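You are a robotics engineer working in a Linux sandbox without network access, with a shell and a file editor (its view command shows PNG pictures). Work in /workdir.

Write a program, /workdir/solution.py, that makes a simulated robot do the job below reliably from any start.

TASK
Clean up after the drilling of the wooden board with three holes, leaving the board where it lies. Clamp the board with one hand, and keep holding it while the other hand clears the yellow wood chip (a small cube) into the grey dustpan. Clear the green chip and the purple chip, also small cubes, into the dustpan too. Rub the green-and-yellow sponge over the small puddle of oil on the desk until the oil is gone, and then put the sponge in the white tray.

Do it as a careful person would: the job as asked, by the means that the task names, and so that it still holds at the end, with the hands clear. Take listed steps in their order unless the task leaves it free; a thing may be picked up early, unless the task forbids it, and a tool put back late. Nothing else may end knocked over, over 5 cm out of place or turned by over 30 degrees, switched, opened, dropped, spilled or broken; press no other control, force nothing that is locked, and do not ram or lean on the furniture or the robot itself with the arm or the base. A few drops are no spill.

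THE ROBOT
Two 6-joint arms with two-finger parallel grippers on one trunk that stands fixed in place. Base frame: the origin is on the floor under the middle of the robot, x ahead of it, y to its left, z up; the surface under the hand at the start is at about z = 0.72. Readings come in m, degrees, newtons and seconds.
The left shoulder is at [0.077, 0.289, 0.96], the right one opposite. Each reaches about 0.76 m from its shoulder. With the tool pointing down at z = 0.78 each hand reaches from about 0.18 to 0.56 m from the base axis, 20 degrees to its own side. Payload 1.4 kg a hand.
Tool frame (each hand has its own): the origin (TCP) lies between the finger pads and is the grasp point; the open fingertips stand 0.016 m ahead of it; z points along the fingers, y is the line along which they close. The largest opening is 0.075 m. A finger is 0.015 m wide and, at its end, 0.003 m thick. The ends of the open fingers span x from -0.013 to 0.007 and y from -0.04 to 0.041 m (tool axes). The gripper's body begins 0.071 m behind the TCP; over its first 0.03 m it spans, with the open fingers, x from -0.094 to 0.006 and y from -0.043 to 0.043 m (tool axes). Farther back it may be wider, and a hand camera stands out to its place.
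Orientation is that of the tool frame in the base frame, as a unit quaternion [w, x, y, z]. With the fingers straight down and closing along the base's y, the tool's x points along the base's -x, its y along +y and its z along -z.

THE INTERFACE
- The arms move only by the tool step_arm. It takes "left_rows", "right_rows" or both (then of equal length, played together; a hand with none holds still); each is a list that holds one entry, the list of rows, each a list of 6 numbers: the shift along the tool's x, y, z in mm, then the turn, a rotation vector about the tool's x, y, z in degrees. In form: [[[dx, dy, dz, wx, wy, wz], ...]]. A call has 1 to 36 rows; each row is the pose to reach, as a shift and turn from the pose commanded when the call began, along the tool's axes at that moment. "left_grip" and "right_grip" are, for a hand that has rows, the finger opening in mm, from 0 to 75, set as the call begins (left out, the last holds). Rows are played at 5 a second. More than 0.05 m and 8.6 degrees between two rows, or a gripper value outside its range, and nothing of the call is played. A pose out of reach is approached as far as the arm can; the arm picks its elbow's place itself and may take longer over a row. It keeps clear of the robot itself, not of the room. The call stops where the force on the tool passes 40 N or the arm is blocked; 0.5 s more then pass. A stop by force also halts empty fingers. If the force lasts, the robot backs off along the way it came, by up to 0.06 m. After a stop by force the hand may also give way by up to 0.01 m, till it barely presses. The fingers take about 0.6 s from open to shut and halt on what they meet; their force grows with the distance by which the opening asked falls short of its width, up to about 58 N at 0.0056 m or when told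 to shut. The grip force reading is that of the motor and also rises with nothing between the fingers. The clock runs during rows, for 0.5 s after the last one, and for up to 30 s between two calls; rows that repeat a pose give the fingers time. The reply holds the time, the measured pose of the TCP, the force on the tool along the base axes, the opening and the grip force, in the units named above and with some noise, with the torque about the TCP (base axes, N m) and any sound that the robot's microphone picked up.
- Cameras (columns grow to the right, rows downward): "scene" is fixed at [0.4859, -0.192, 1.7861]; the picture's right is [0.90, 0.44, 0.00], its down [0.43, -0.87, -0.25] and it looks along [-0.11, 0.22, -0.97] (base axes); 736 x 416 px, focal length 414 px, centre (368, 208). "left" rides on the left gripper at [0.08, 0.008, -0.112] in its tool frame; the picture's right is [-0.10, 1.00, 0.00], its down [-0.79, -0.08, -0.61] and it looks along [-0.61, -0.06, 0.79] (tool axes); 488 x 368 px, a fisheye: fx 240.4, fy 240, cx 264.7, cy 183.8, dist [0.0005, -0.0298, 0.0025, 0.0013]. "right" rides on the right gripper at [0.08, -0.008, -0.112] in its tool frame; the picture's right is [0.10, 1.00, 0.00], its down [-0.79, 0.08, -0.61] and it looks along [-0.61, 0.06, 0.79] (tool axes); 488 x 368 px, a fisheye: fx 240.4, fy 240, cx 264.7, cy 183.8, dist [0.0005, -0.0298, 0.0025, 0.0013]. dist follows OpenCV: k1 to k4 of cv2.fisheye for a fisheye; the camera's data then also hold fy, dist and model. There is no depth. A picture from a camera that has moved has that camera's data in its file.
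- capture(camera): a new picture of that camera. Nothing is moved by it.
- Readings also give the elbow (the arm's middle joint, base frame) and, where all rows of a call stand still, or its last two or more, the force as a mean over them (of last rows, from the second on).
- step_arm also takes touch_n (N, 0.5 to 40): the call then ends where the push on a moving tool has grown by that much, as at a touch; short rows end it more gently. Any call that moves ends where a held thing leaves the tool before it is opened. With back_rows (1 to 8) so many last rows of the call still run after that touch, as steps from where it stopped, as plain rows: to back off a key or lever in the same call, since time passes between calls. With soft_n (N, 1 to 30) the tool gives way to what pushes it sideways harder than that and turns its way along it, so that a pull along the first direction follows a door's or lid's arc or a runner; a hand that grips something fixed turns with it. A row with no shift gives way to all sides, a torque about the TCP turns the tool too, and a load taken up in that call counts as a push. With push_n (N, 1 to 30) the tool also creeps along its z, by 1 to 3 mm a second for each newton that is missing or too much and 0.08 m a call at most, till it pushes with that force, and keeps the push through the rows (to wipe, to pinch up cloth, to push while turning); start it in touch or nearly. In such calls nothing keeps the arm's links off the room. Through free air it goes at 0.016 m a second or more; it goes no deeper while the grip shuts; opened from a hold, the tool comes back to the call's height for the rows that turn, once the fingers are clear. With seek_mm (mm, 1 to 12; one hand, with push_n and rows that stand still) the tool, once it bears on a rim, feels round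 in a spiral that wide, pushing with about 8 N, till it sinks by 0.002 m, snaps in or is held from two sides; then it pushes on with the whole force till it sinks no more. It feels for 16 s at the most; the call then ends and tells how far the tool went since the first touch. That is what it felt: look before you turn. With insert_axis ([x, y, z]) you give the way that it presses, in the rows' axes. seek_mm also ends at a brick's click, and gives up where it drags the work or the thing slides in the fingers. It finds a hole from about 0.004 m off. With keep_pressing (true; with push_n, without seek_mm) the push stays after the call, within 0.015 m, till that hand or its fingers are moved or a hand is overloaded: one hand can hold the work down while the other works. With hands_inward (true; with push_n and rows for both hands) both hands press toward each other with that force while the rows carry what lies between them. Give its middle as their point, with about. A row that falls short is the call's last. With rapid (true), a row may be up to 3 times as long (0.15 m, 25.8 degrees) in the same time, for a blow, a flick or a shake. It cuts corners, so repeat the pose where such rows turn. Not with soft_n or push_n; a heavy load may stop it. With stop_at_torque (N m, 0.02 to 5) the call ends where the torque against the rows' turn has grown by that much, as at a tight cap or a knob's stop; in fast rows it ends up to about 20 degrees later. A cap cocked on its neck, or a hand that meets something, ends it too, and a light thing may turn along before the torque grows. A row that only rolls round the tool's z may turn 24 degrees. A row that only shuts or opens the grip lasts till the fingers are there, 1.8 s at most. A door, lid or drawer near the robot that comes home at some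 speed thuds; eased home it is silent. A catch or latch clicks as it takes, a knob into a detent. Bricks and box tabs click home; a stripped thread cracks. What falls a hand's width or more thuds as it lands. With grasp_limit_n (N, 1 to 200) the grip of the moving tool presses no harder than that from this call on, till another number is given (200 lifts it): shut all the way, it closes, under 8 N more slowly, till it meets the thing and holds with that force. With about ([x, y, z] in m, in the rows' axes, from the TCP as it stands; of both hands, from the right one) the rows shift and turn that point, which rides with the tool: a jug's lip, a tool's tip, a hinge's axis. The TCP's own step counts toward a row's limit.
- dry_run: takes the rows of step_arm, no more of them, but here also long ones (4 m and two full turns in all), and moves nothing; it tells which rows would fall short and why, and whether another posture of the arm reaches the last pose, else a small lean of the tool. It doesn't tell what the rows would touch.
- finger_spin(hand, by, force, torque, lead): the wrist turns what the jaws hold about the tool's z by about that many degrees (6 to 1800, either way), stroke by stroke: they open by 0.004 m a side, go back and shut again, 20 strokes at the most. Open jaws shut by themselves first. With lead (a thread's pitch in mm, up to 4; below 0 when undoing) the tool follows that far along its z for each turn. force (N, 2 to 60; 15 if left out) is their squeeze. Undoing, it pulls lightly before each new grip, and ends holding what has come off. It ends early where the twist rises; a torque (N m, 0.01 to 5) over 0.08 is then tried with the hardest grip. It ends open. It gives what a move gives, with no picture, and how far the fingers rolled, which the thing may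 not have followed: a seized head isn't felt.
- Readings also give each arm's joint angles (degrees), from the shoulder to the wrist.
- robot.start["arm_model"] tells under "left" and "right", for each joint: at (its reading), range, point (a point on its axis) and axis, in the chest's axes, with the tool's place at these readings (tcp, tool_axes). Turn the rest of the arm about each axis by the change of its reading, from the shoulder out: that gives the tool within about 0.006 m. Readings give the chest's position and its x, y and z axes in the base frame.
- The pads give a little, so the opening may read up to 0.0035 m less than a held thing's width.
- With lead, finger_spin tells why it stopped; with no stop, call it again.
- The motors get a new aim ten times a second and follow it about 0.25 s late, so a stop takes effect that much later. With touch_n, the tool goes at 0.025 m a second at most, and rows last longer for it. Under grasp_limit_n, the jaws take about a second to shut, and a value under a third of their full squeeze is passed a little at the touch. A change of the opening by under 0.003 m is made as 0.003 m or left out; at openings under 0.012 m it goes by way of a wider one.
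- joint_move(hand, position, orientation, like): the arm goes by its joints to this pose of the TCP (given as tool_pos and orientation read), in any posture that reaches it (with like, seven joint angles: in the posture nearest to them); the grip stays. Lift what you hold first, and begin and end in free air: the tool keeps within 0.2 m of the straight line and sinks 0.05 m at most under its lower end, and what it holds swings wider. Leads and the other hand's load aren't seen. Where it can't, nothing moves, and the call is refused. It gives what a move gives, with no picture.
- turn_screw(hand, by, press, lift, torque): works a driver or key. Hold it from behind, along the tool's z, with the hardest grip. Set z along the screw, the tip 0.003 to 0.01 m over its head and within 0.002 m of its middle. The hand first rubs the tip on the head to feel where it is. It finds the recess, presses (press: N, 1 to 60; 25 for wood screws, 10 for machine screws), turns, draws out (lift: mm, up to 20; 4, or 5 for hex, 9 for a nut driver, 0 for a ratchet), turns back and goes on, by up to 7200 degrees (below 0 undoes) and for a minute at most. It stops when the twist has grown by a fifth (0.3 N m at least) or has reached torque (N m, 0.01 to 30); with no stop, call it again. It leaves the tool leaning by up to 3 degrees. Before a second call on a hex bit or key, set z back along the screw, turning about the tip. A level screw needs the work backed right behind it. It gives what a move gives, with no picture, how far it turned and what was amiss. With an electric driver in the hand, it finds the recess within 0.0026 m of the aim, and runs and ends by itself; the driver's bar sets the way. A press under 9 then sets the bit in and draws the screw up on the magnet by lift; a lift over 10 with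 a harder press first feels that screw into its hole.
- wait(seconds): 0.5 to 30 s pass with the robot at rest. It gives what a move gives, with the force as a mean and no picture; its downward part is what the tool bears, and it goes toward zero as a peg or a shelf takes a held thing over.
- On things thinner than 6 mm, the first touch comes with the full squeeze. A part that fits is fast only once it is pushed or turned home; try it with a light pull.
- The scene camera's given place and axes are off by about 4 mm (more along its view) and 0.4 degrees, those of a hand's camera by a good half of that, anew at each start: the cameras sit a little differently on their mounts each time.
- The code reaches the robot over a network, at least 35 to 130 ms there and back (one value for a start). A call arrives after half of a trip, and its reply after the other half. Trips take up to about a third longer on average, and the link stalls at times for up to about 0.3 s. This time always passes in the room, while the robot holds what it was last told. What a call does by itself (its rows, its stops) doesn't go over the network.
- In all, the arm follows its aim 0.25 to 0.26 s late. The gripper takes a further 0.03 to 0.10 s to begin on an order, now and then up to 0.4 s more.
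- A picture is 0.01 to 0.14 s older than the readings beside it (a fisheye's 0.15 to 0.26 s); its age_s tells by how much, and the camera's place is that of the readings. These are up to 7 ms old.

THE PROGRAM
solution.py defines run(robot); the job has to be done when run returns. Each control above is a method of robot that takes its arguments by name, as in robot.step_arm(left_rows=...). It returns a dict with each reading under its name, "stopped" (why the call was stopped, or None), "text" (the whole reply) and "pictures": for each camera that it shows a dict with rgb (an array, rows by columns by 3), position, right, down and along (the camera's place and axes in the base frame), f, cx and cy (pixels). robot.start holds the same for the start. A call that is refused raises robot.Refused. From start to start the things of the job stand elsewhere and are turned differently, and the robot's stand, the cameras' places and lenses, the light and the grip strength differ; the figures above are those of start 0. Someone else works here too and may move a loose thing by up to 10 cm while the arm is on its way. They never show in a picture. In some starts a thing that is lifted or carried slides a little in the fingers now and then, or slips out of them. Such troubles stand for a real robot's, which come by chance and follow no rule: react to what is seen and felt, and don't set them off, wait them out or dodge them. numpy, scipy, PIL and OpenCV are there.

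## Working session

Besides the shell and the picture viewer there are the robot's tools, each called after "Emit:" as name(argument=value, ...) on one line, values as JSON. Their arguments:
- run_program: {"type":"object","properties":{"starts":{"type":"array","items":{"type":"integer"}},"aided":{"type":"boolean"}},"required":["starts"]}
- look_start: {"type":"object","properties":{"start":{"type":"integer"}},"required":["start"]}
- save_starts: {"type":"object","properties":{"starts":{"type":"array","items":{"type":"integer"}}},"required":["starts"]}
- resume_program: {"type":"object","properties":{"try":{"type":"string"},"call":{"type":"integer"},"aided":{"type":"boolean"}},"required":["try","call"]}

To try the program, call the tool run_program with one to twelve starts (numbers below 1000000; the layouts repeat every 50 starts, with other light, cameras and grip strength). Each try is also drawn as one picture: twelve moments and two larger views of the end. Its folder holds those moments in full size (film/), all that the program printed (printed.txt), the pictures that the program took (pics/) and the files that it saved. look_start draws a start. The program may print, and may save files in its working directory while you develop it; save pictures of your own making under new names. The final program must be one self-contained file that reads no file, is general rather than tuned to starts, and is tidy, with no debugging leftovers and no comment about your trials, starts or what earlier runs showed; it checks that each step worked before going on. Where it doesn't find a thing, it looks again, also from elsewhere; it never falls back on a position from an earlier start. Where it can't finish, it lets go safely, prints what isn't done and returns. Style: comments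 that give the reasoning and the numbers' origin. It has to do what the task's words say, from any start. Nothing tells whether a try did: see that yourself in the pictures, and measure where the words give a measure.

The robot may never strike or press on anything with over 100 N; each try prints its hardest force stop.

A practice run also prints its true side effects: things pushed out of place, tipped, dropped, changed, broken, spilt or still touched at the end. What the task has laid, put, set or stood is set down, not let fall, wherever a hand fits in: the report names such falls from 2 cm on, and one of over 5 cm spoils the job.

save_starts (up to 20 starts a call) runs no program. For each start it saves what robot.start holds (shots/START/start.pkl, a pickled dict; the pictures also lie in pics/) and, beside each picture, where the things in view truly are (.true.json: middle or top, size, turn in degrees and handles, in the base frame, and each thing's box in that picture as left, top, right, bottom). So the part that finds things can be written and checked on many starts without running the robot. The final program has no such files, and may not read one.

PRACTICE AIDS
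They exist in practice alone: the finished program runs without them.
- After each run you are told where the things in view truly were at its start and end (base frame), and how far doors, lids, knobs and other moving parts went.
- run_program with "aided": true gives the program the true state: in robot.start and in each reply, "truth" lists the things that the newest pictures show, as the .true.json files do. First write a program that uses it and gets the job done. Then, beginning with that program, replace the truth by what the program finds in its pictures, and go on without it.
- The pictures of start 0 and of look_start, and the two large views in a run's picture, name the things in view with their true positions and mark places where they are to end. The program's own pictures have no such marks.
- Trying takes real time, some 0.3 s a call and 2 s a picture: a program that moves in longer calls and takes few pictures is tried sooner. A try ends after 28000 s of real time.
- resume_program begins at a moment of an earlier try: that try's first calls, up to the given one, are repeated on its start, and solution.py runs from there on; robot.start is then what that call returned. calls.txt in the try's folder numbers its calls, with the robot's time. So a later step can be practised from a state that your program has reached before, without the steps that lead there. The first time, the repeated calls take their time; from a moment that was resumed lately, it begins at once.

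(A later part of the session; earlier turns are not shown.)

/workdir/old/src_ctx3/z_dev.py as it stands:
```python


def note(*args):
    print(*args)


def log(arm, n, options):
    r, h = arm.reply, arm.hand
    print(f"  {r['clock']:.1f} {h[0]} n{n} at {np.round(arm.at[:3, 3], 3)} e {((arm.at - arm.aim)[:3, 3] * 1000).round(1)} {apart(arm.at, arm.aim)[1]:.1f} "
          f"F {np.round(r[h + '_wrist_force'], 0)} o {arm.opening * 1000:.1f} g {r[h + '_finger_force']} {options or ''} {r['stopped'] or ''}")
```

```bash
cd /workdir; cat src/d_plan.py src/e_act.py
```

```text
# ---------------------------------------------------------------- keeping clear

# Each thing as upright boxes: middle x and y, size in x and y, height.
BOXES = {name: [(0, 0, CHIP, CHIP, CHIP)] for name in CHIPS}
BOXES["board"], BOXES["sponge"] = [(0, 0, *BOARD)], [(0, 0, *SPONGE)]
BOXES["tray"] = [box for s in (1, -1) for box in ((0.079 * s, 0, 0.011, 0.119, 0.032), (0, 0.054 * s, 0.169, 0.011, 0.032))]
BOXES["pan"] = [(-0.081, 0, 0.008, 0.245, 0.055), (-0.145, 0, 0.13, 0.035, 0.064)] + [
    (x, y, length, 0.006, top) for y in (-0.121, 0.121)
    for x, length, top in ((-0.04, 0.085, 0.052), (0.033, 0.066, 0.043), (0.099, 0.066, 0.022))]
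# In the base frame (x, y, yaw, half sizes, top): the desk, the robot's plate, its pole, the arms' feet,
# and a fence on either side, short of the room's wall.
FIXED = [(0, 0, 0, 9, 9, DESK), (0, 0, 0, 0.15, 0.45, 0.9), (0, 0, 0, 0.06, 0.08, 2.0)] + [
    box for s in (1, -1) for box in ((0.06, 0.3 * s, 0, 0.04, 0.04, 1.0), (0, 1.68 * s, 0, 9, 1, 9))]
MARGIN = 0.025       # on the way, a hand is up to 16 mm from where it is read and trails by some more
GUARD = 0.012        # the robot itself halts an arm this near to the other one


def boxes_of(things, leave_out=None):
    return [(*apply(placed(place), [x, y, 0])[:2], place[3], sx / 2, sy / 2, place[2] + height)
            for name, place in things.items() if name != leave_out for x, y, sx, sy, height in BOXES[name]]


def distances(balls, boxes):
    """How far each ball is from the nearest box."""
    x, y, z = (balls[..., i, None].astype(np.float32) for i in range(3))
    bx, by, yaw, half_x, half_y, top = np.array(boxes, np.float32).T
    x, y, c, s = x - bx, y - by, np.cos(yaw), np.sin(yaw)
    out = (np.abs(c * x + s * y) - half_x, np.abs(c * y - s * x) - half_y, z - top)
    return np.sqrt(sum(np.maximum(d, 0) ** 2 for d in out).min(-1)) - balls[..., 3]


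def between(hand, a, b, step=0.025, turn_step=6.0):
    """Joint angles on the straight way from a to b, without a, at about such steps of the tool."""
    T = frames(hand, np.linspace(a, b, 9))[3]
    length = np.linalg.norm(np.diff(T[:, :3, 3], axis=0), axis=1).max() * 8
    angle = np.degrees(np.linalg.norm(rotvec(np.swapaxes(T[:-1, :3, :3], 1, 2) @ T[1:, :3, :3]), axis=1)).max() * 8
    return np.linspace(a, b, int(max(length / step, angle / turn_step)) + 2)[1:]


def route(hand, start, goal, tool_balls, boxes, other):
    """Joint angles that lead from start to goal clear of the boxes and the other arm, or None."""
    rng = np.random.default_rng(0)

    def room(q):
        balls = arm_balls(hand, q, tool_balls)
        return np.minimum(distances(balls[:, :-len(LINKS[0])], boxes).min(1), gaps(other[None], balls)[0] - GUARD)

    ends = np.array([start, goal])
    end_poses, end_room, end_slack = frames(hand, ends)[3], room(ends), min(0, slack(start))

    def clear(a, b):
        q = between(hand, a, b, 0.015, 5.0)
        away = np.linalg.norm(frames(hand, q)[3][:, None, :3, 3] - end_poses[:, :3, 3], axis=-1)
        wanted = np.minimum(MARGIN, (end_room - 0.003 + 0.1 * away).min(1))     # less only near a tight end
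        return slack(b) >= end_slack and np.all(room(q) > wanted)

    def shortened(path):
        for _ in range(40 if len(path) > 2 else 0):
            i, j = np.sort(rng.choice(len(path) - 1, 2, replace=False))
            a, b = (path[k] + rng.random() * (path[k + 1] - path[k]) for k in (i, j))
            if clear(a, b):
                path = path[:i + 1] + [a, b] + path[j + 1:]
        return pruned(path)

    def pruned(path):
        if len(path) == 1:
            return path
        reached = next((j for j in range(len(path) - 1, 1, -1) if clear(path[0], path[j])), 1)
        return path[:1] + pruned(path[reached:])

    # As low as will do, since what slips from the fingers then has less far to fall.
    for lift in (0, 0.02, 0.04, 0.07, 0.11, 0.16):
        path = [start, *joints(hand, shifted(end_poses, lift * UP)), goal]
        if all(clear(a, b) for a, b in zip(path, path[1:])):
            return pruned(path)

    # Otherwise two random trees grow towards each other (RRT-Connect), ever wider round the straight way.
    trees = [([start], [0]), ([goal], [0])]
    weights = np.array([3, 3, 2, 1.5, 1.2, 0.7])                 # about how far each joint moves the hand

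    def grow(tree, target, steps):
        nodes, parents = tree
        i = int(np.linalg.norm((np.array(nodes) - target) * weights, axis=1).argmin())
        for _ in range(steps):
            far = np.linalg.norm((target - nodes[i]) * weights)
            q = nodes[i] + (target - nodes[i]) * min(1, 0.4 / max(far, 1e-9))
            if not clear(nodes[i], q):
                return False
            nodes.append(q)
            parents.append(i)
            i = len(nodes) - 1
            if far <= 0.4:
                return True
        return False

    def branch(tree):
        nodes, parents = tree
        chain = [len(nodes) - 1]
        while chain[-1]:
            chain.append(parents[chain[-1]])
        return [nodes[i] for i in chain]

    for k in range(1200):
        near, far = trees[k % 2], trees[1 - k % 2]
        size = len(near[0])
        target = start + rng.random() * (goal - start) + rng.normal(size=6) * min(0.25 + k / 300, 1.0)
        grow(near, np.clip(target, *LIMIT), 2)
        if len(near[0]) > size and grow(far, near[0][-1], 30):
            return shortened(branch(trees[0])[::-1] + branch(trees[1])[1:])
    return None


# ---------------------------------------------------------------- choosing how to take and put
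# Every way of doing a thing gets a cost that stands for its risk: 0 is easy, 1 is worth a detour.

# way leads from T up to the hover; the fingers come with the one opening and close to shut.
Stance = collections.namedtuple("Stance", "cost T way opening balls shut", defaults=[None] * 4 + [0.0])
ACROSS, BY_CORNER = 0.044, 0.02               # the openings at which the sponge is held with 6 to 9 N
HOVER = 0.05


def short_of(value, wanted):
    return np.maximum(1 - value / wanted, 0) ** 2


def stances(hand, T, cost, opening, boxes, ways, load=None, tip_boxes=None, most=500):
    """The tool poses T that the hand can take and back away from by one of the ways, cheapest first."""
    T, cost = np.concatenate([T] * len(ways)), np.concatenate([cost + 0.1 * i for i in range(len(ways))])
    way = np.concatenate([np.broadcast_to(way, (len(T) // len(ways), 3)) for way in ways])
    q = joints(hand, np.stack([T, shifted(T, way)], 1))
    # Corrections need 12 degrees in each joint, and 20 in the elbow, which gains little reach near straight.
    cost = cost + 2 * short_of(slack(q).min(1), 12) + 2 * short_of(np.degrees(q[..., 2] - LIMIT[0, 2]).min(1), 20)
    order = np.flatnonzero(slack(q).min(1) > 0)
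    order = order[np.argsort(cost[order])]
    tool_balls = hand_balls(hand, opening)
    fingers = 2 * len(FINGER)
    found = []
    for chunk in np.array_split(order, len(order) // 200 + 1):
        if len(chunk) == 0 or len(found) >= most and sorted(s.cost for s in found)[most - 1] < cost[chunk[0]]:
            break
        balls = arm_balls(hand, q[chunk], tool_balls)
        room = distances(balls[:, 0, :-len(LINKS[0])], boxes)
        if tip_boxes is not None:
            room[:, :fingers] = distances(balls[:, 0, :fingers], tip_boxes)
        # A hand steered by its camera is right to 5 mm at the fingertips and to 4 degrees.
        wanted = 0.005 + 0.07 * np.linalg.norm(balls[:, 0, :room.shape[1], :3] - T[chunk, None, :3, 3], axis=-1)
        sure = (room / wanted).min(1)
        if load is not None:
            sure = np.minimum(sure, distances(carried(T[chunk], load), boxes[1:]).min(1) / 0.012)
        high = distances(balls[:, 1, :-len(LINKS[0])], boxes).min(1)
        total = cost[chunk] + 5 * short_of(sure, 1.3) + 3 * short_of(high, MARGIN)
        found += [Stance(total[k], T[i], way[i], opening, balls[k].reshape(-1, 4))
                  for k, i in enumerate(chunk) if sure[k] > 0.15 and high[k] > 0.008]
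    return sorted(found, key=lambda s: s.cost)[:most]


def crowding(gap):
    """The cost of two arms this near to each other; each is steered some mm off its plan."""
    return np.where(gap > GUARD + 0.005, 6 * short_of(gap - GUARD, 0.05), np.inf)


def sponge_grasps(hand, place, boxes):
    """Across its width, with the tips 11 mm over the desk for the wiping. Lying crosswise far off, it can
    only be taken by a corner, to be laid down nearer; dragged by its top, it would roll over."""
    face, lean = grid((0, 180), range(0, 51, 5))
    R = tool_rot(np.degrees(place[3]) + face, lean)
    T = pose(place[:3] + 0.019 * UP - R @ [-0.003, 0, 0.01], R)
    across = stances(hand, T, ((lean - 20) / 40) ** 2, 0.075, boxes, [HOVER * UP])
    x, y, lean = grid((1, -1), (1, -1), range(20, 51, 5))
    R = tool_rot(np.degrees(place[3] + np.arctan2(-y, -x)), lean)
    T = pose(apply(placed(place), np.c_[0.028 * x, 0.013 * y, 0 * x + 0.007]) - R @ [0.006, 0, 0.016], R)    # 24 mm in
    by_corner = stances(hand, T, 4 + ((lean - 35) / 30) ** 2, 0.075, boxes, [HOVER * UP])
    return [s._replace(shut=ACROSS) for s in across] + [s._replace(shut=BY_CORNER) for s in by_corner]


def grasps(hand, name, place, boxes):
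    """Ways to take a chip or the sponge."""
    if name == "sponge":
        return sponge_grasps(hand, place, boxes)
    # Best square on, with the tips 9 mm past the middle; askew, canted or short where nothing else goes.
    face, skew, lean, cant, short = grid(range(0, 360, 90), range(-30, 46, 15), range(-30, 66, 5), (-10, 0, 10), (0, 0.005, 0.01))
    R = tool_rot(np.degrees(place[3]) + face + skew, lean, cant)
    T = pose(place[:3] + CHIP / 2 * UP - R @ [-0.003, 0, 0.007] - R[:, :, 2] * short[:, None], R)
    cost = np.minimum(np.abs(skew) / 15, 2) + np.abs(cant) / 10 + (short / 0.007) ** 2 + ((lean - 20) / 50) ** 2
    return stances(hand, T, cost, 0.06, boxes, [HOVER * UP, -HOVER * 1.2 * R[:, :, 2]])


def pinches():
    """Where the board can be pinched without being turned by it: the middle, the direction of closing
    (in the board's frame), the width there and a cost. A finger is 24 mm wide at the board's top."""
    found = [((x, y), (1, 0), 0.015, 0.0) for x in (-0.0245, 0.0245) for y in (0.045, 0.054, 0.063)]   # the long hole's sides
    found += [((0, 0.093), (0, 1), 0.014, 0.5)]                                                       # its end
    found += [((0, y), (1, 0), BOARD[0], 0.5) for y in (-0.085, -0.06, -0.03, 0, 0.03, 0.06, 0.085)]   # right across
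    for side in (1, -1):
        for a in np.radians([35, 45, 55]):    # from within a corner of the long hole to the board's corner
            inner = np.array([0.017 - 0.012 * np.cos(a), 0.086 - 0.012 * np.sin(a)])
            way = np.array([np.sin(a), np.cos(a)])
            width = ([0.032, 0.1] - inner) @ way
            found.append(((inner + way * width / 2) * [side, 1], way * [side, 1], width, 0.7 + 3 * abs(a - np.pi / 4)))
        for a in np.radians(range(-45, 46, 15)):                 # from within the round hole to the side
            way = np.array([side * np.cos(a), np.sin(a)])
            outer = 0.032 / np.cos(a) + 0.012 * abs(np.tan(a))
            found.append(([0, ROUND_HOLE] + way * (outer + 0.0126) / 2, way, outer - 0.0126, 1 + a * a))
    return found


def clamps(hand, place, boxes, other_boxes):
    """Ways to pinch the board, with the fingertips 11 mm below its top."""
    found = []
    for middle, way, width, cost in pinches():
        face, lean = grid((-90, 90), np.arange(0, 56, 5))
        R = tool_rot(np.degrees(place[3] + np.arctan2(way[1], way[0])) + face, lean)
        tip = np.array([[0.006, 0, 0.016], [-0.008, 0, 0.016], [0.006, 0, 0.004], [-0.02, 0, 0.004]]) @ np.swapaxes(R, 1, 2)
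        T = pose(apply(placed(place), [*middle, BOARD[2] - 0.011]) - np.c_[tip.mean(1)[:, :2], tip[..., 2].min(1)], R)
        opening = min(width + 0.021, 0.075)   # this puts the inner finger near the middle of its hole
        for stance in stances(hand, T, cost + ((lean - 25) / 50) ** 2, opening, boxes, [HOVER * UP], tip_boxes=other_boxes):
            found.append(stance._replace(balls=arm_balls(hand, joints(hand, stance.T), hand_balls(hand, width))))
    return sorted(found, key=lambda s: s.cost)


def hold_of(name, place, T):
    """A thing's pose in the tool's frame once the fingers, closing at T, have squared it to themselves."""
    hold = inv(T) @ placed(place)
    if name == "sponge":
        return hold
    up, middle = hold[:3, 2] * [1, 0, 1], apply(hold, [0, 0, CHIP / 2]) * [1, 0, 1]
    R = turn(1, np.arctan2(up[0], up[2]))
    return pose(middle - R[:, 2] * CHIP / 2, R)


def load_balls(name, hold):
    """A held thing as balls in the tool's frame."""
    if name == "sponge":
        balls = [[x, y, 0.016, 0.019] for x in (-0.03, 0, 0.03) for y in (-0.015, 0.015)]
    else:
        balls = [[0, 0, CHIP / 2, 0.022]]
    return carried(hold, np.array(balls))


def placings(hand, name, hold, spots, boxes):
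    """Ways to set the held thing down. A spot is x, y, height, yaw, cost. The thing may be tipped
    about the line of closing: it then touches with an edge and settles by a few mm."""
    sponge = name == "sponge"
    index, tip = grid(range(len(spots)), (0, -8, 8, -15, 15) if sponge else (0, -10, 10, -20, 20, -30, 30))
    spots = spots[index.astype(int)]
    R = turn(2, spots[:, 3]) @ hold[:3, :3].T @ turn(1, np.radians(tip))
    body = apply(hold, corners(*SPONGE[:2], 0, SPONGE[2]) if sponge else HULL[name]) @ np.swapaxes(R, 1, 2)
    T = pose(spots[:, :3] - np.c_[body.mean(1)[:, :2], body[..., 2].min(1)], R)
    cost = spots[:, 4] + (tip / (12 if sponge else 25)) ** 2
    # From 70 mm up the load clears the pan's walls.
    return stances(hand, T, cost, 0.068 if sponge else 0.05, boxes, [0.07 * UP], load_balls(name, hold), most=300)


YAWS = np.radians(range(0, 360, 15))


def pan_spots(place):
    """Well inside the pan, 35 mm or more from where its flat floor ends."""
    x, y, yaw = grid(np.linspace(-0.035, 0.035, 5), np.linspace(-0.066, 0.066, 7), YAWS)
    return np.c_[apply(placed(place), np.c_[x, y, 0 * x + PAN_FLOOR]), yaw, 0.4 * (x / 0.035) ** 2 + 0.2 * (y / 0.066) ** 2]


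def tray_spots(place):
    x, yaw = grid((0, -0.01, 0.01), np.radians([0, 180, -8, 8, 172, 188]))
    return np.c_[apply(placed(place), np.c_[x, 0 * x, 0 * x + TRAY_FLOOR]), place[3] + yaw, np.abs(x) * 20 + np.abs(np.sin(yaw)) * 3]


def desk_spots(name, scene, things, puddle, towards):
    """Places with bare, dry desk all round them, the cheaper the nearer to a point."""
    xy = grid(np.arange(0.3, 0.62, 0.03), np.arange(-0.3, 0.31, 0.03)).T
    free = cv2.distanceTransform((scene.bare(things) & scene.wood()).astype(np.uint8), cv2.DIST_L2, 3)
    room = sample(free, scene.project(np.c_[xy, np.full(len(xy), DESK)])) * (scene.T[2, 3] - DESK) / scene.f[0]
    if puddle is not None:
        room = np.minimum(room, np.linalg.norm(xy - puddle, axis=1) - 0.03)
    room -= np.linalg.norm(HULL[name][:, :2], axis=1).max()
    cost = 4 * short_of(room, 0.04) + 6 * np.linalg.norm(xy - towards, axis=1)
    return np.array([[*xy[i], DESK, yaw, cost[i]] for i in np.flatnonzero(room > 0) for yaw in YAWS[::2]]).reshape(-1, 5)


def strokes(yaw, balls, boxes, aside=(0, 0)):
    """The shifts that rub a sponge over the desk: four rounds that close in from 24 by 36 mm off their
    middle, of which the soft arm makes 8 mm less. They are cut short where the balls would touch something."""
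    angle = np.arange(1, 49) * np.pi / 6
    rise = np.minimum(angle / 2, 1)[:, None]
    size = np.minimum(1, 1.5 - angle / 24)
    wanted = rise * (np.c_[0.024 * size * np.sin(angle), 0.036 * size * np.cos(angle), 0 * angle] @ turn(2, yaw).T + [*aside, 0])
    shares = np.linspace(1, 0, 11)
    moved = balls + np.pad(shares[:, None, None] * wanted, ((0, 0), (0, 0), (0, 1)))[:, :, None]
    fits = distances(moved, boxes[1:]).min(-1) > 0.006
    fits[-1] = True
    return wanted * shares[fits.argmax(0), None]


def wipe_spots(middle, boxes):
    """The sponge on the oil, turned any way; cheaper where the strokes have more room."""
    spots = []
    for yaw in YAWS:
        balls = load_balls("sponge", placed([*middle, DESK, yaw]))
        there, anywhere = (np.linalg.norm(strokes(yaw, balls, b), axis=1).sum() for b in (boxes, FIXED))
        spots.append([*middle, DESK, yaw, 10 * (1 - there / anywhere)])
    return np.array(spots)


def alike(options, T):
    """Which of the stances lie within 15 mm and 12 degrees of T."""
    poses = np.array([option.T for option in options])
    cosine = ((poses[:, :3, :3] * T[:3, :3]).sum((1, 2)) - 1) / 2
    return (np.linalg.norm(poses[:, :3, 3] - T[:3, 3], axis=1) < 0.015) & (cosine > np.cos(np.radians(12)))


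def bulk(options):
    return np.array([option.balls for option in options])


def hover_of(stance):
    return shifted(stance.T, stance.way)


# ---------------------------------------------------------------- moving an arm

class Setback(Exception):
    """A step didn't work out; the text tells how."""


class Arm:
    def __init__(self, robot, hand):
        self.robot, self.hand = robot, hand
        self.read(robot.start)
        self.aim = self.at                    # the pose last commanded, which rows start from
        self.mount = inv(self.at) @ camera_pose(robot.start["pictures"][hand])
        self.load, self.hold = None, None     # the thing in the fingers, and its pose in the tool's frame
        self.clamp = None                     # the stance in which it holds the board
        self.spread = self.opening            # the opening with which it came to the last thing
        self.hover = None                     # where to back away to, while the hand is down at a thing

    def read(self, reply):
        w, x, y, z = reply[self.hand + "_orientation"]
        self.at = pose(reply[self.hand + "_tool_pos"], Rotation.from_quat([x, y, z, w]).as_matrix())
        self.opening, self.squeeze = reply[self.hand + "_opening"], reply[self.hand + "_finger_force"]

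    def holds(self):
        """Whether the fingers still have what they took. The sponge pushes back with about 6 N;
        a chip is 30 to 42 mm across, and the board 14 mm at its thinnest."""
        if self.load == "sponge":
            return self.squeeze > 2
        return (0.02 < self.opening < 0.046 if self.load else self.opening > 0.008) and self.squeeze > 3

    def tool_balls(self, opening=0.0):
        balls = hand_balls(self.hand, max(opening, self.opening))
        return np.vstack([balls, load_balls(self.load, self.hold)]) if self.load else balls

    def balls(self):
        return arm_balls(self.hand, joints(self.hand, self.at), self.tool_balls())

    def play(self, poses, opening=None, **options):
        """Plays the poses as rows and tells why the robot stopped, if it did."""
        if opening is not None:
            options[self.hand + "_grip"] = opening * 1000
        for i in range(0, len(poses), 24):    # 24 rows turn by less than half a turn
            part = np.array(poses[i:i + 24])
            steps = inv(self.aim) @ part
            rows = np.c_[steps[:, :3, 3] * 1000, np.degrees(rotvec(steps[:, :3, :3]))]
            reply = self.robot.step_arm(**{self.hand + "_rows": [rows.round(3).tolist()]}, **options)
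            self.read(reply)
            self.aim = part[-1]
            if reply["stopped"] or apart(self.aim, self.at)[0] > 0.035:
                self.aim = self.at
                return reply["stopped"] or "it fell short"
        return None

    def follow(self, poses, opening=None):
        """Plays the poses; the last one twice, so that the arm has come to rest for a picture."""
        stopped = self.play(list(poses) + [poses[-1]], opening)
        if self.load and not self.holds():
            raise Setback(f"the {self.hand} hand has lost the {self.load}")
        if stopped:
            raise Setback(f"the {self.hand} arm was stopped: {stopped}")

    def way_to(self, T, step=0.012):
        """The straight way that brings the reading to T: what the arm now trails by is added."""
        target = pose(T[:3, 3] + self.aim[:3, 3] - self.at[:3, 3], self.aim[:3, :3] @ self.at[:3, :3].T @ T[:3, :3])
        return line(self.aim, target, step)

    def settle(self, T, tries=2):
        """Goes straight to T and takes up what friction in the joints leaves."""
        for _ in range(tries):
            distance, angle = apart(self.at, T)
            if distance < 0.0015 and angle < 1.0:
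                break
            self.follow(self.way_to(T))

    def lower(self, T):
        """Goes down to T or till the load bears. Friction can feign a touch, so a touch counts
        only if the hand gets no farther at the next go."""
        for _ in range(4):
            height = self.at[2, 3]
            stopped = self.play(self.way_to(T, 0.004), touch_n=4)
            if not stopped or self.at[2, 3] > height - 0.003 or self.at[2, 3] < T[2, 3] + 0.005:
                break

    def grip(self, opening, force=200):
        self.play([self.aim], opening, grasp_limit_n=force)

    def back_away(self):
        if self.hover is not None:
            hover, self.hover = self.hover, None
            self.follow(line(self.aim, hover))

    def view(self, other):
        picture = self.robot.capture(camera=self.hand)["pictures"][self.hand]
        hidden = [other.balls()] + ([carried(self.at, load_balls(self.load, self.hold))] if self.load else [])
        return View(picture, np.vstack(hidden), self.mount, self.opening)
```

```bash
cd /workdir; cat src/f_job.py
```

```text
# ---------------------------------------------------------------- the job

THINGS = ("board", "pan", "tray", "sponge") + CHIPS              # what others can lie on comes first
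PARK = {hand: pose([0.27, 0.47 * s, 0.98], tool_rot(20 * s)) for hand, s in SIDE.items()}    # out of the scene camera's way
LOOKOUTS = ((0.3, 0.1), (0.3, 0.3), (0.44, 0.3), (0.44, 0.1))    # for the left hand; from each it sees 0.3 m round
MIDDLE = np.array([0.45, 0.0])                # of the part of the desk that is worked on
PUDDLE = 0.0005                               # the least area of one: a third of what they measure
TRIES = 7                                     # for each step
EASY = 4.0                                    # at a lower cost than this, the other hand isn't considered


class Job:
    def __init__(self, robot):
        self.robot = robot
        self.arms = [Arm(robot, hand) for hand in SIDE]
        self.things = {}                      # the places of the things that lie about, as last seen
        self.scene, self.clutter = None, []
        self.puddle, self.wiped = None, False
        self.tried = []                       # poses that the hands have set out for
        self.set_down = []                    # names of the things put on the desk meanwhile

    def other(self, arm):
        return self.arms[1 - self.arms.index(arm)]

    def carrier(self, name):
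        return next((arm for arm in self.arms if arm.load == name), None)

    def boxes(self, leave_out=None):
        return FIXED + self.clutter + boxes_of(self.things, leave_out)

    def lies_in(self, name, vessel):
        if name not in self.things or vessel not in self.things:
            return False
        at = inv(placed(self.things[vessel])) @ placed(self.things[name])
        if vessel == "pan":                   # its middle over the flat floor
            return np.all(np.abs(at[:2, 3]) < (0.068, 0.1))
        return np.all(np.abs(apply(at, HULL[name])[:, :2]) < (0.082, 0.057))      # all of it within the rim

    # ------------------------------------------------------------ getting about

    def travel(self, arm, T, opening=None):
        if apart(arm.aim, arm.at)[0] > 0.012:                    # more than friction leaves in free air
            arm.aim = arm.at
        path = route(arm.hand, joints(arm.hand, arm.aim), joints(arm.hand, T), arm.tool_balls(opening or 0),
                     self.boxes(), self.other(arm).balls())
        if path is None:
            raise Setback(f"the {arm.hand} arm finds no free way")
        arm.follow(frames(arm.hand, np.vstack([between(arm.hand, a, b) for a, b in zip(path, path[1:])]))[3], opening)

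    def park(self, arm):
        if not arm.load and not arm.clamp and apart(arm.aim, PARK[arm.hand])[0] > 0.02:
            arm.back_away()
            self.travel(arm, PARK[arm.hand])

    def beside(self, arm, stance):
        """Where the hand's camera sees what the held sponge hides from the hover: 0.1 m to one side,
        over the desk, and a little back, since the camera looks ahead."""
        across = stance.T[:3, 1]
        T = shifted(hover_of(stance), np.array([s * 0.1 * across + back * np.cross(UP, across) for back in (0.03, 0) for s in (1, -1)]))
        cost = 20 * np.linalg.norm(T[:, :2, 3] - MIDDLE, axis=1) + [0, 0, 1, 1]
        options = stances(arm.hand, T, cost, arm.opening, self.boxes(), [0 * UP], load_balls(arm.load, arm.hold))
        return options[0].T if options else hover_of(stance)

    # ------------------------------------------------------------ looking

    def survey(self):
        """Parks the free hands and looks from above. Gives the names of the things seen."""
        for arm in self.arms:
            self.park(arm)
        self.scene = View(self.robot.capture(camera="scene")["pictures"]["scene"], np.vstack([arm.balls() for arm in self.arms]))
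        held = [arm.load or arm.clamp and "board" for arm in self.arms]
        hidden = [name for name, place in self.things.items() if sample(self.scene.open, self.scene.project([place[:3]]))[0] < 1]
        seen = [name for name in THINGS if name not in held + hidden and self.spot(self.scene, name)]
        self.clutter = self.scene.clutter(self.things)
        if self.puddle is None:
            self.spot(self.scene, "oil")
        return seen

    def spot(self, view, name):
        """Notes where the view shows the named thing, if it does."""
        if name == "oil":
            patches = [patch for patch in view.oil(self.things) if cv2.contourArea(patch) > PUDDLE]
            if patches:
                self.puddle = (patches[0].min(0) + patches[0].max(0)) / 2
            return bool(patches)
        found = view.find(name, self.things, self.things.get(name))
        if found:
            self.things[name] = found[0]
        return bool(found)

    def locate(self, *names):
        """Makes sure that these things' places are known: from above, or else with the hands' cameras."""
        def missing(name):
            return self.puddle is None if name == "oil" else name not in self.things and not self.carrier(name)

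        if any(map(missing, names)):
            self.survey()
        for name in filter(missing, names):
            if not any(self.search(arm, name) for arm in self.arms if not arm.clamp):
                raise Setback(f"the {name} is nowhere to be seen")

    def search(self, arm, name):
        found = False
        for x, y in LOOKOUTS:
            try:
                self.travel(arm, pose([x, y * SIDE[arm.hand], 0.88], tool_rot(0)))
            except Setback:
                continue
            found = self.spot(arm.view(self.other(arm)), name)
            if found:
                break
        self.park(arm)
        return found

    def sight(self, arm, name, T, needed=True):
        """Looks at a thing with the hand's camera. T is a pose planned for the thing's known place;
        gives what the hand has to read in order to lie so to the thing as it truly is."""
        view = arm.view(self.other(arm))
        known = self.things[name]
        found = view.find(name, self.things, known)
        if found is None and needed:
            del self.things[name]
            raise Setback(f"the {arm.hand} hand doesn't see the {name}")
        if found is None:
            return T
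        place, camera = found
        period = np.radians(SYMMETRY[name])
        place[3] = known[3] + (place[3] - known[3] + period / 2) % period - period / 2
        if np.linalg.norm(place[:3] - known[:3]) > 0.03 or abs(place[3] - known[3]) > 0.3:      # beyond both cameras' errors
            self.things[name] = place
            raise Setback(f"the {name} has been moved")
        true = camera @ inv(arm.mount)
        seen = placed(place) @ inv(placed(known)) @ T
        position = seen[:3, 3] + view.tool[:3, 3] - true[:3, 3]
        swing = rotvec(view.tool[:3, :3] @ true[:3, :3].T @ seen[:3, :3] @ T[:3, :3].T)
        # A few degrees matter less than reach and room: near their ends, the turn is left out.
        options = pose(position, Rotation.from_rotvec(np.outer((1, 0.5, 0), swing)).as_matrix() @ T[:3, :3])
        q = joints(arm.hand, options)
        room = gaps(self.other(arm).balls()[None], arm_balls(arm.hand, q, arm.tool_balls()))[0]
        return options[np.argmin([0, 0.1, 0.4] + 6 * short_of(room - GUARD, 0.03) + 2 * short_of(slack(q), 8))]

    # ------------------------------------------------------------ planning

    def costs(self, options):
        """A stance costs more for each time it has been tried, so that a retry goes about it differently."""
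        return np.array([option.cost for option in options]) + sum(0.8 * alike(options, T) for T in self.tried)

    def placing(self, arm, name, hold, spots, other_balls):
        options = placings(arm.hand, name, hold, spots, self.boxes(name)) if len(spots) else []
        if not options:
            return Stance(np.inf)
        cost = self.costs(options) + crowding(gaps(other_balls[None], bulk(options))[0])
        return options[cost.argmin()]._replace(cost=cost.min())

    def plan(self, arm, name, goals, partners=None):
        """The best way for an arm to take a thing to each of goals(arm, shut), which are sets of spots, while
        the other arm is in one of the partner stances, or where it is now. Gives cost, grasp and partner."""
        if partners is None:
            partners = [Stance(0, self.other(arm).at, balls=self.other(arm).balls())]
        picks = grasps(arm.hand, name, self.things[name], self.boxes(name))
        best = (np.inf, None, None)
        if not picks or not partners:
            return best
        total = self.costs(picks)[:, None] + self.costs(partners) + crowding(gaps(bulk(picks), bulk(partners)))
        for _ in range(14):
            i, j = np.unravel_index(total.argmin(), total.shape)
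            if total[i, j] >= best[0] - 0.3:
                break
            pick, partner = picks[i], partners[j]
            hold = hold_of(name, self.things[name], pick.T)
            puts = [self.placing(arm, name, hold, spots, partner.balls) for spots in goals(arm, pick.shut)]
            cost = total[i, j] + sum(put.cost for put in puts)
            if cost < best[0]:
                park, there, on = joints(arm.hand, np.array([PARK[arm.hand], hover_of(pick), hover_of(puts[0])]))
                empty = hand_balls(arm.hand, pick.opening)
                if (route(arm.hand, park, there, empty, self.boxes(), partner.balls)
                        and route(arm.hand, there, on, np.vstack([empty, load_balls(name, hold)]), self.boxes(name), partner.balls)):
                    best = (cost, pick, partner)
            total[np.ix_(alike(picks, pick.T), alike(partners, partner.T))] = np.inf
        return best

    def choose(self, name, vessel, goals, partners=lambda arm: None):
        """The arm, grasp and partner stance with which to take a thing; first the arm on its vessel's side."""
        best = (np.inf, None, None, None)
        for arm in self.arms if self.things[vessel][1] > 0 else self.arms[::-1]:
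            if best[0] > EASY:
                best = min(best, (*self.plan(arm, name, goals, partners(arm)), arm), key=lambda plan: plan[0])
        if best[3] is None:
            raise Setback(f"no hand has a way to take the {name} to the {vessel}")
        return best[3], best[1], best[2]

    def free_spots(self, name, towards):
        return desk_spots(name, self.scene, self.things, self.puddle, towards)

    def chip_spots(self, arm, name):
        """In the pan or, if only the other hand gets there, on the desk for that hand to take it on.
        With the yellow chip the hands then have to change over at the board, so that is a last resort."""
        pan = self.things["pan"]
        if SIDE[arm.hand] * pan[1] > 0:
            return pan_spots(pan)
        relay = self.free_spots(name, (0.4, -0.1 * SIDE[arm.hand]))
        relay[:, 4] += (11 if name == "yellow" else 1.5) + 10 * self.set_down.count(name)
        return np.vstack([pan_spots(pan), relay])

    def sponge_spots(self, arm, shut):
        """What the sponge is still to be taken to. Held by a corner, it is first laid lengthwise before the arm."""
        if shut == BY_CORNER:
            spots = self.free_spots("sponge", (0.48, 0.2 * SIDE[arm.hand]))
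            x, y = (spots[:, :2] - foot(arm.hand)[:2]).T
            spots[:, 4] += 4 * np.sin(spots[:, 3] - np.arctan2(y, x)) ** 2 + 10 * self.set_down.count("sponge")
            return [spots]
        oil = [] if self.wiped or self.puddle is None else [wipe_spots(self.puddle, self.boxes("sponge"))]
        return oil + [tray_spots(self.things["tray"])]

    def clamp_options(self, arm):
        """The stances in which this arm could hold the board; one that it is in saves letting go."""
        options = clamps(arm.hand, self.things["board"], self.boxes(), self.boxes("board"))
        if arm.clamp:
            return [arm.clamp._replace(cost=0, balls=arm.balls())] + [option._replace(cost=option.cost + 6) for option in options]
        tight = np.minimum(crowding(gaps(self.other(arm).balls()[None], bulk(options))[0]), 5) if options else []
        return [option._replace(cost=option.cost + extra) for option, extra in zip(options, tight)]

    # ------------------------------------------------------------ taking and putting

    def approach(self, arm, name, stance):
        """Goes to the stance, steered by a look from the hover and another from halfway down."""
        self.tried.append(stance.T)
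        arm.spread = stance.opening
        self.travel(arm, hover_of(stance), arm.spread)
        for here, then in ((1.0, 0.45), (0.45, 0.0)):
            T = self.sight(arm, name, stance.T)
            arm.hover = shifted(T, stance.way)
            arm.settle(shifted(T, here * stance.way), 1 if here == 1 else 2)
            arm.settle(shifted(T, then * stance.way))
        arm.settle(T, 2 if apart(arm.at, T)[0] > 0.003 else 0)
        if apart(arm.at, T)[0] > 0.007:       # half of the room that the open fingers leave on either side
            raise Setback(f"the {arm.hand} hand doesn't get to the {name}")

    def clamp(self, arm, stance):
        """Pinches the board. If the other hand holds it, that one lets go only afterwards, room permitting."""
        other = self.other(arm)
        if not (arm.clamp and arm.clamp.T is stance.T):
            self.unclamp(arm)
            if gaps(other.balls()[None], stance.balls[None])[0, 0] < GUARD + 0.01:
                self.unclamp(other)
            self.approach(arm, "board", stance)
            arm.grip(0, 20)
            if not arm.holds():
                raise Setback(f"the {arm.hand} hand has missed the board")
            arm.clamp = stance
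        self.unclamp(other)

    def unclamp(self, arm):
        if arm.clamp:
            arm.grip(arm.spread)
            arm.clamp = None
            self.park(arm)

    def check_grips(self):
        reply = self.robot.wait(seconds=0.5)
        for arm in self.arms:
            arm.read(reply)
            if (arm.load or arm.clamp) and not arm.holds():
                raise Setback(f"the {arm.hand} hand has lost the {arm.load or 'board'}")

    def take(self, arm, name, stance):
        self.approach(arm, name, stance)
        self.check_grips()
        arm.grip(stance.shut, 30)
        arm.load, arm.hold = name, hold_of(name, self.things.pop(name), stance.T)
        if not arm.holds():
            raise Setback(f"the {arm.hand} hand has missed the {name}")
        arm.back_away()

    def put(self, arm, spots):
        """Sets the load down at the best of the spots, and looks where it lies."""
        name = arm.load
        stance = self.placing(arm, name, arm.hold, spots, self.other(arm).balls())
        if stance.cost == np.inf:
            raise Setback(f"the {arm.hand} hand has no way to set the {name} down")
        self.tried.append(stance.T)
        at = stance.T @ arm.hold
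        height = surface(self.things, name, at[:2, 3])
        T, doubt = stance.T, 0.008
        if height == DESK:                    # nothing to steer by, and the height is the less sure
            self.travel(arm, hover_of(stance))
            doubt = 0.015
        elif height == DESK + TRAY_FLOOR:
            self.travel(arm, self.beside(arm, stance))
            T = self.sight(arm, "tray", stance.T)
            self.travel(arm, shifted(T, stance.way))
            self.sight(arm, "tray", stance.T, needed=False)      # enough to tell if it has been moved meanwhile
        else:
            self.travel(arm, hover_of(stance))
            T = self.sight(arm, "pan", stance.T)
        arm.hover = shifted(T, stance.way)
        arm.settle(arm.hover, 1)
        arm.settle(shifted(T, (doubt + 0.004) * UP))
        arm.lower(shifted(T, -doubt * UP))
        self.check_grips()
        arm.grip(arm.spread if height == DESK else stance.opening)
        arm.load, self.things[name] = None, np.r_[at[:2, 3], height, np.arctan2(at[1, 0], at[0, 0])]
        if height == DESK:
            self.set_down.append(name)
        arm.back_away()
        found = arm.view(self.other(arm)).find(name, self.things, self.things[name])
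        there = found and np.linalg.norm(found[0][:2] - self.things[name][:2]) < 0.035
        if name not in self.survey() and not there:
            del self.things[name]
            self.locate(name)

    # ------------------------------------------------------------ wiping

    def wipe_stance(self, arm, middle):
        stance = self.placing(arm, "sponge", arm.hold, wipe_spots(middle, self.boxes()), self.other(arm).balls())
        if stance.cost == np.inf:
            raise Setback(f"the {arm.hand} hand has no way to get the sponge to the oil")
        return stance

    def oil_left(self, arm, stance):
        """The points of oil that the hand sees where the puddle was, and the area of their patches."""
        self.travel(arm, self.beside(arm, stance))
        view = arm.view(self.other(arm))
        near = 0.07                           # the puddle's own 35 mm, the hand's error and what a stroke smears
        patches = [patch for patch in view.oil(self.things) if np.linalg.norm(patch.mean(0) - self.puddle) < near]
        points = np.vstack(patches + [view.drops(self.things)])
        return points[np.linalg.norm(points - self.puddle, axis=1) < near], sum(map(cv2.contourArea, patches))

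    def rub(self, arm, stance, error, aside):
        """Lets the sponge sink onto the desk by a light push, then rubs at that height: under a lasting
        push it would sink to the fingertips and drag. The hand reads off by error; aside is where to rub."""
        T = shifted(stance.T, [*error, 0])
        self.travel(arm, shifted(T, stance.way))
        arm.hover = shifted(T, stance.way)
        arm.settle(shifted(T, 0.008 * UP))
        arm.play([arm.aim] * 10, push_n=2, insert_axis=(-arm.aim[2, :3]).tolist())
        arm.aim = arm.at
        at = stance.T @ arm.hold
        shifts = strokes(np.arctan2(at[1, 0], at[0, 0]), carried(stance.T, arm.tool_balls()), self.boxes(), aside)
        arm.follow(shifted(arm.aim, shifts))
        arm.back_away()

    # ------------------------------------------------------------ the steps

    def clear(self, name):
        """Brings a chip into the pan, the yellow one with the board held. A relay takes two rounds."""
        def goals(arm, shut):
            return [self.chip_spots(arm, name)]

        for _ in range(3):
            self.locate("pan", name, *["board"] * (name == "yellow"))
            if self.lies_in(name, "pan"):
                return
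            arm = self.carrier(name)
            if arm is None and name == "yellow":
                arm, _, partner = self.choose(name, "pan", goals, lambda arm: self.clamp_options(self.other(arm)))
                self.clamp(self.other(arm), partner)
                pick = self.plan(arm, name, goals)[1]            # anew, for the clamp as it has turned out
                if pick is None:
                    self.unclamp(self.other(arm))
                    raise Setback("the hand on the board is in the way")
                self.take(arm, name, pick)
            elif arm is None:
                arm, pick, _ = self.choose(name, "pan", goals)
                self.take(arm, name, pick)
            elif name == "yellow" and not self.other(arm).clamp:
                self.put(arm, self.free_spots(name, arm.at[:2, 3]))      # the board has got away: begin again
                continue
            self.put(arm, self.chip_spots(arm, name))
        if not self.lies_in(name, "pan"):
            raise Setback(f"the {name} chip isn't in the pan")

    def sponge_in_hand(self):
        """The arm that holds the sponge across its width, after taking it if need be."""
        for _ in range(3):
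            self.locate("sponge", "tray")
            arm = self.carrier("sponge")
            if arm is None:
                arm, pick, _ = self.choose("sponge", "tray", self.sponge_spots)
                self.take(arm, "sponge", pick)
            if arm.opening > (ACROSS + BY_CORNER) / 2:
                return arm
            self.put(arm, *self.sponge_spots(arm, BY_CORNER))
        raise Setback("the sponge can't be taken across its width")

    def wipe(self):
        """Rubs where the hand's camera shows oil until it shows none."""
        if self.wiped:
            return
        self.locate("oil")
        arm = self.sponge_in_hand()
        stance = self.wipe_stance(arm, self.puddle)
        for rounds in range(5):
            points, area = self.oil_left(arm, stance)
            if rounds and len(points) == 0 or rounds >= 3 and area < 0.00002:      # then it's a mark in the wood
                self.wiped = True
                return
            off = (points.min(0) + points.max(0)) / 2 - self.puddle if len(points) else np.zeros(2)
            if rounds == 0:
                error = off if area > PUDDLE else np.zeros(2)
            self.rub(arm, stance, error, off - error if rounds else (0, 0))
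        raise Setback("the oil doesn't come off")

    def stow_sponge(self):
        self.locate("sponge", "tray")
        if not self.lies_in("sponge", "tray"):
            self.put(self.sponge_in_hand(), tray_spots(self.things["tray"]))
        if not self.lies_in("sponge", "tray"):
            raise Setback("the sponge isn't in the tray")

    def free_hands(self):
        """Sets down whatever is still carried, lets go of the board and parks."""
        for arm in self.arms:
            if arm.load:
                self.put(arm, self.free_spots(arm.load, arm.at[:2, 3]))
        for arm in self.arms:
            self.unclamp(arm)
            self.park(arm)

    def recover(self):
        """After a setback: empty fingers open, the hands back away, and the desk is looked at anew."""
        reply = self.robot.wait(seconds=0.5)
        for arm in self.arms:
            arm.read(reply)
            if not ((arm.load or arm.clamp) and arm.holds()):
                arm.load = arm.clamp = None
                if arm.hover is not None:
                    arm.grip(arm.spread)
            if not arm.clamp:
                arm.back_away()
        self.survey()

    def attempt(self, step, *args):
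        for tries in range(TRIES):
            try:
                if tries:
                    self.recover()
                return step(*args)
            except (Setback, self.robot.Refused) as why:
                print("Setback:", why)

    def undone(self):
        left = [f"the {name} chip isn't in the dustpan" for name in CHIPS if not self.lies_in(name, "pan")]
        return left + ["the oil isn't wiped up"] * (not self.wiped) + ["the sponge isn't in the tray"] * (not self.lies_in("sponge", "tray"))

    def run(self):
        self.attempt(self.survey)
        for _ in range(2):                    # the second round mends what the last look shows to be amiss
            for name in CHIPS:
                self.attempt(self.clear, name)
                self.attempt(self.free_hands)
            for step in (self.wipe, self.stow_sponge, self.free_hands):
                self.attempt(step)
            if not self.undone():
                print("The job is done.")
                return
        print("Not done:", "; ".join(self.undone()) + ".")


def run(robot):
    Job(robot).run()
```

```bash
cd /workdir; cat src/z_dev.py; cat ed.py; cat build.sh
```

```text
# ---- DEV ONLY: logging wrappers
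import time as _time
_LOG = open("log.txt", "w", buffering=1)
_print = print


def note(*a):
    _print(*a, file=_LOG)


def print(*a):
    _print(*a)
    note("##", *a)


def _pl(p):
    return "(%.3f %.3f %.3f %.0f)" % (*p[:3], np.degrees(p[3]))


def _desc(T):
    R = T[:3, :3]; y = R[:, 1]; h = np.degrees(np.arctan2(-y[0], y[1])); M = turn(2, -np.radians(h)) @ R
    return "%s h%+.0f l%.0f c%.0f" % (T[:3, 3].round(3), h, np.degrees(np.arctan2(M[0, 2], -M[2, 2])), np.degrees(np.arcsin(y[2])))


class _Robot:
    def __init__(self, robot):
        self.r, self.start, self.Refused, self.n, self.last = robot, robot.start, robot.Refused, 0, robot.start

    def __getattr__(self, name):
        def call(**k):
            self.n += 1
            out = getattr(self.r, name)(**k)
            if name != "capture":
                self.last = out
            else:
                note(f"  [{self.n}] capture {k['camera']}")
            return out
        return call


def _wrap(cls, name, after=None, before=None):
    f = getattr(cls, name)

    def g(self, *a, **k):
        if before:
            before(self, *a, **k)
        t = _time.process_time()
        out = f(self, *a, **k)
        self._dt = _time.process_time() - t
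        if after:
            after(self, out, *a, **k)
        return out
    setattr(cls, name, g)


def _play(arm, out, poses, opening=None, **o):
    r, h = arm.robot.last, arm.hand
    note(f"  [{arm.robot.n}] {r['clock']:.1f} {h[0]} n{len(poses)} at {np.round(arm.at[:3, 3], 3)} e {((arm.at - poses[-1])[:3, 3] * 1000).round(1)} {apart(arm.at, poses[-1])[1]:.1f} "
         f"F {np.round(r[h + '_wrist_force'], 0)} o {arm.opening * 1000:.1f} g {arm.squeeze} {[k for k in o if k != 'insert_axis'] or ''} {(out or '')[:110]}")


def _find(view, out, name, things, expected=None):
    if view.tool is not None:
        if out is None:
            note("sight", name, "NONE", getattr(view, "_share", None))
        elif expected is not None:
            d = out[0] - expected; per = SYMMETRY[name]
            note("sight", name, (d[:3] * 1000).round(1), "%.1f" % ((np.degrees(d[3]) + per / 2) % per - per / 2), "dz %.1f" % ((out[1] @ inv(view.T) @ view.tool - view.tool)[2, 3] * 1000),
                 "tilt", np.degrees(rotvec(out[1][:3, :3] @ view.T[:3, :3].T)).round(1)[:2], "share %.2f" % view._share)


_wrap(Arm, "play", _play)
_wrap(View, "fit", lambda v, out, *a: setattr(v, "_share", out[0]))
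_wrap(View, "find", _find)
_wrap(Job, "survey", lambda j, out: note("survey", " ".join(k[:3] + _pl(v) for k, v in j.things.items()), "unseen", set(THINGS) - set(out), "oil", j.puddle, "clutter", len(j.clutter)))
_wrap(Job, "plan", lambda j, out, arm, name, *a: note("plan", arm.hand, name, "%.1f" % out[0], "%.1fs" % j._dt, out[1] and ("pick %.1f %s" % (out[1].cost, _desc(out[1].T))),
      out[2] and "partner %.1f %s gap %.0f" % (out[2].cost, _desc(out[2].T), 1000 * gaps(out[1].balls[None], out[2].balls[None])[0, 0])))
_wrap(Job, "approach", lambda j, out, arm, name, st: note("arrived", name))
_wrap(Job, "put", None, lambda j, arm, spots: note("put", arm.hand, arm.load))
_wrap(Job, "oil_left", lambda j, out, *a: note("oil", len(out[0]), "area %.0f" % (out[1] * 1e6), len(out[0]) and ((out[0].min(0) - j.puddle).round(3), (out[0].max(0) - j.puddle).round(3))))


def run(robot):
    Job(_Robot(robot)).run()
def sub(f,a,b):
    f='/workdir/src/'+{'a':'a_base','b':'b_arm','c':'c_vis','d':'d_plan','e':'e_act','f':'f_job'}[f]+'.py'
    s=open(f).read(); assert s.count(a)==1,(f,a,s.count(a)); open(f,'w').write(s.replace(a,b))
def block(f,a,b,new):
    f='/workdir/src/'+{'a':'a_base','b':'b_arm','c':'c_vis','d':'d_plan','e':'e_act','f':'f_job'}[f]+'.py'
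    s=open(f).read(); assert s.count(a)==1,(a,s.count(a)); i=s.index(a); j=s.index(b,i+1) if b else len(s); open(f,'w').write(s[:i]+new+s[j:])
cat src/*.py > solution.py && python3 -c "import solution"
```

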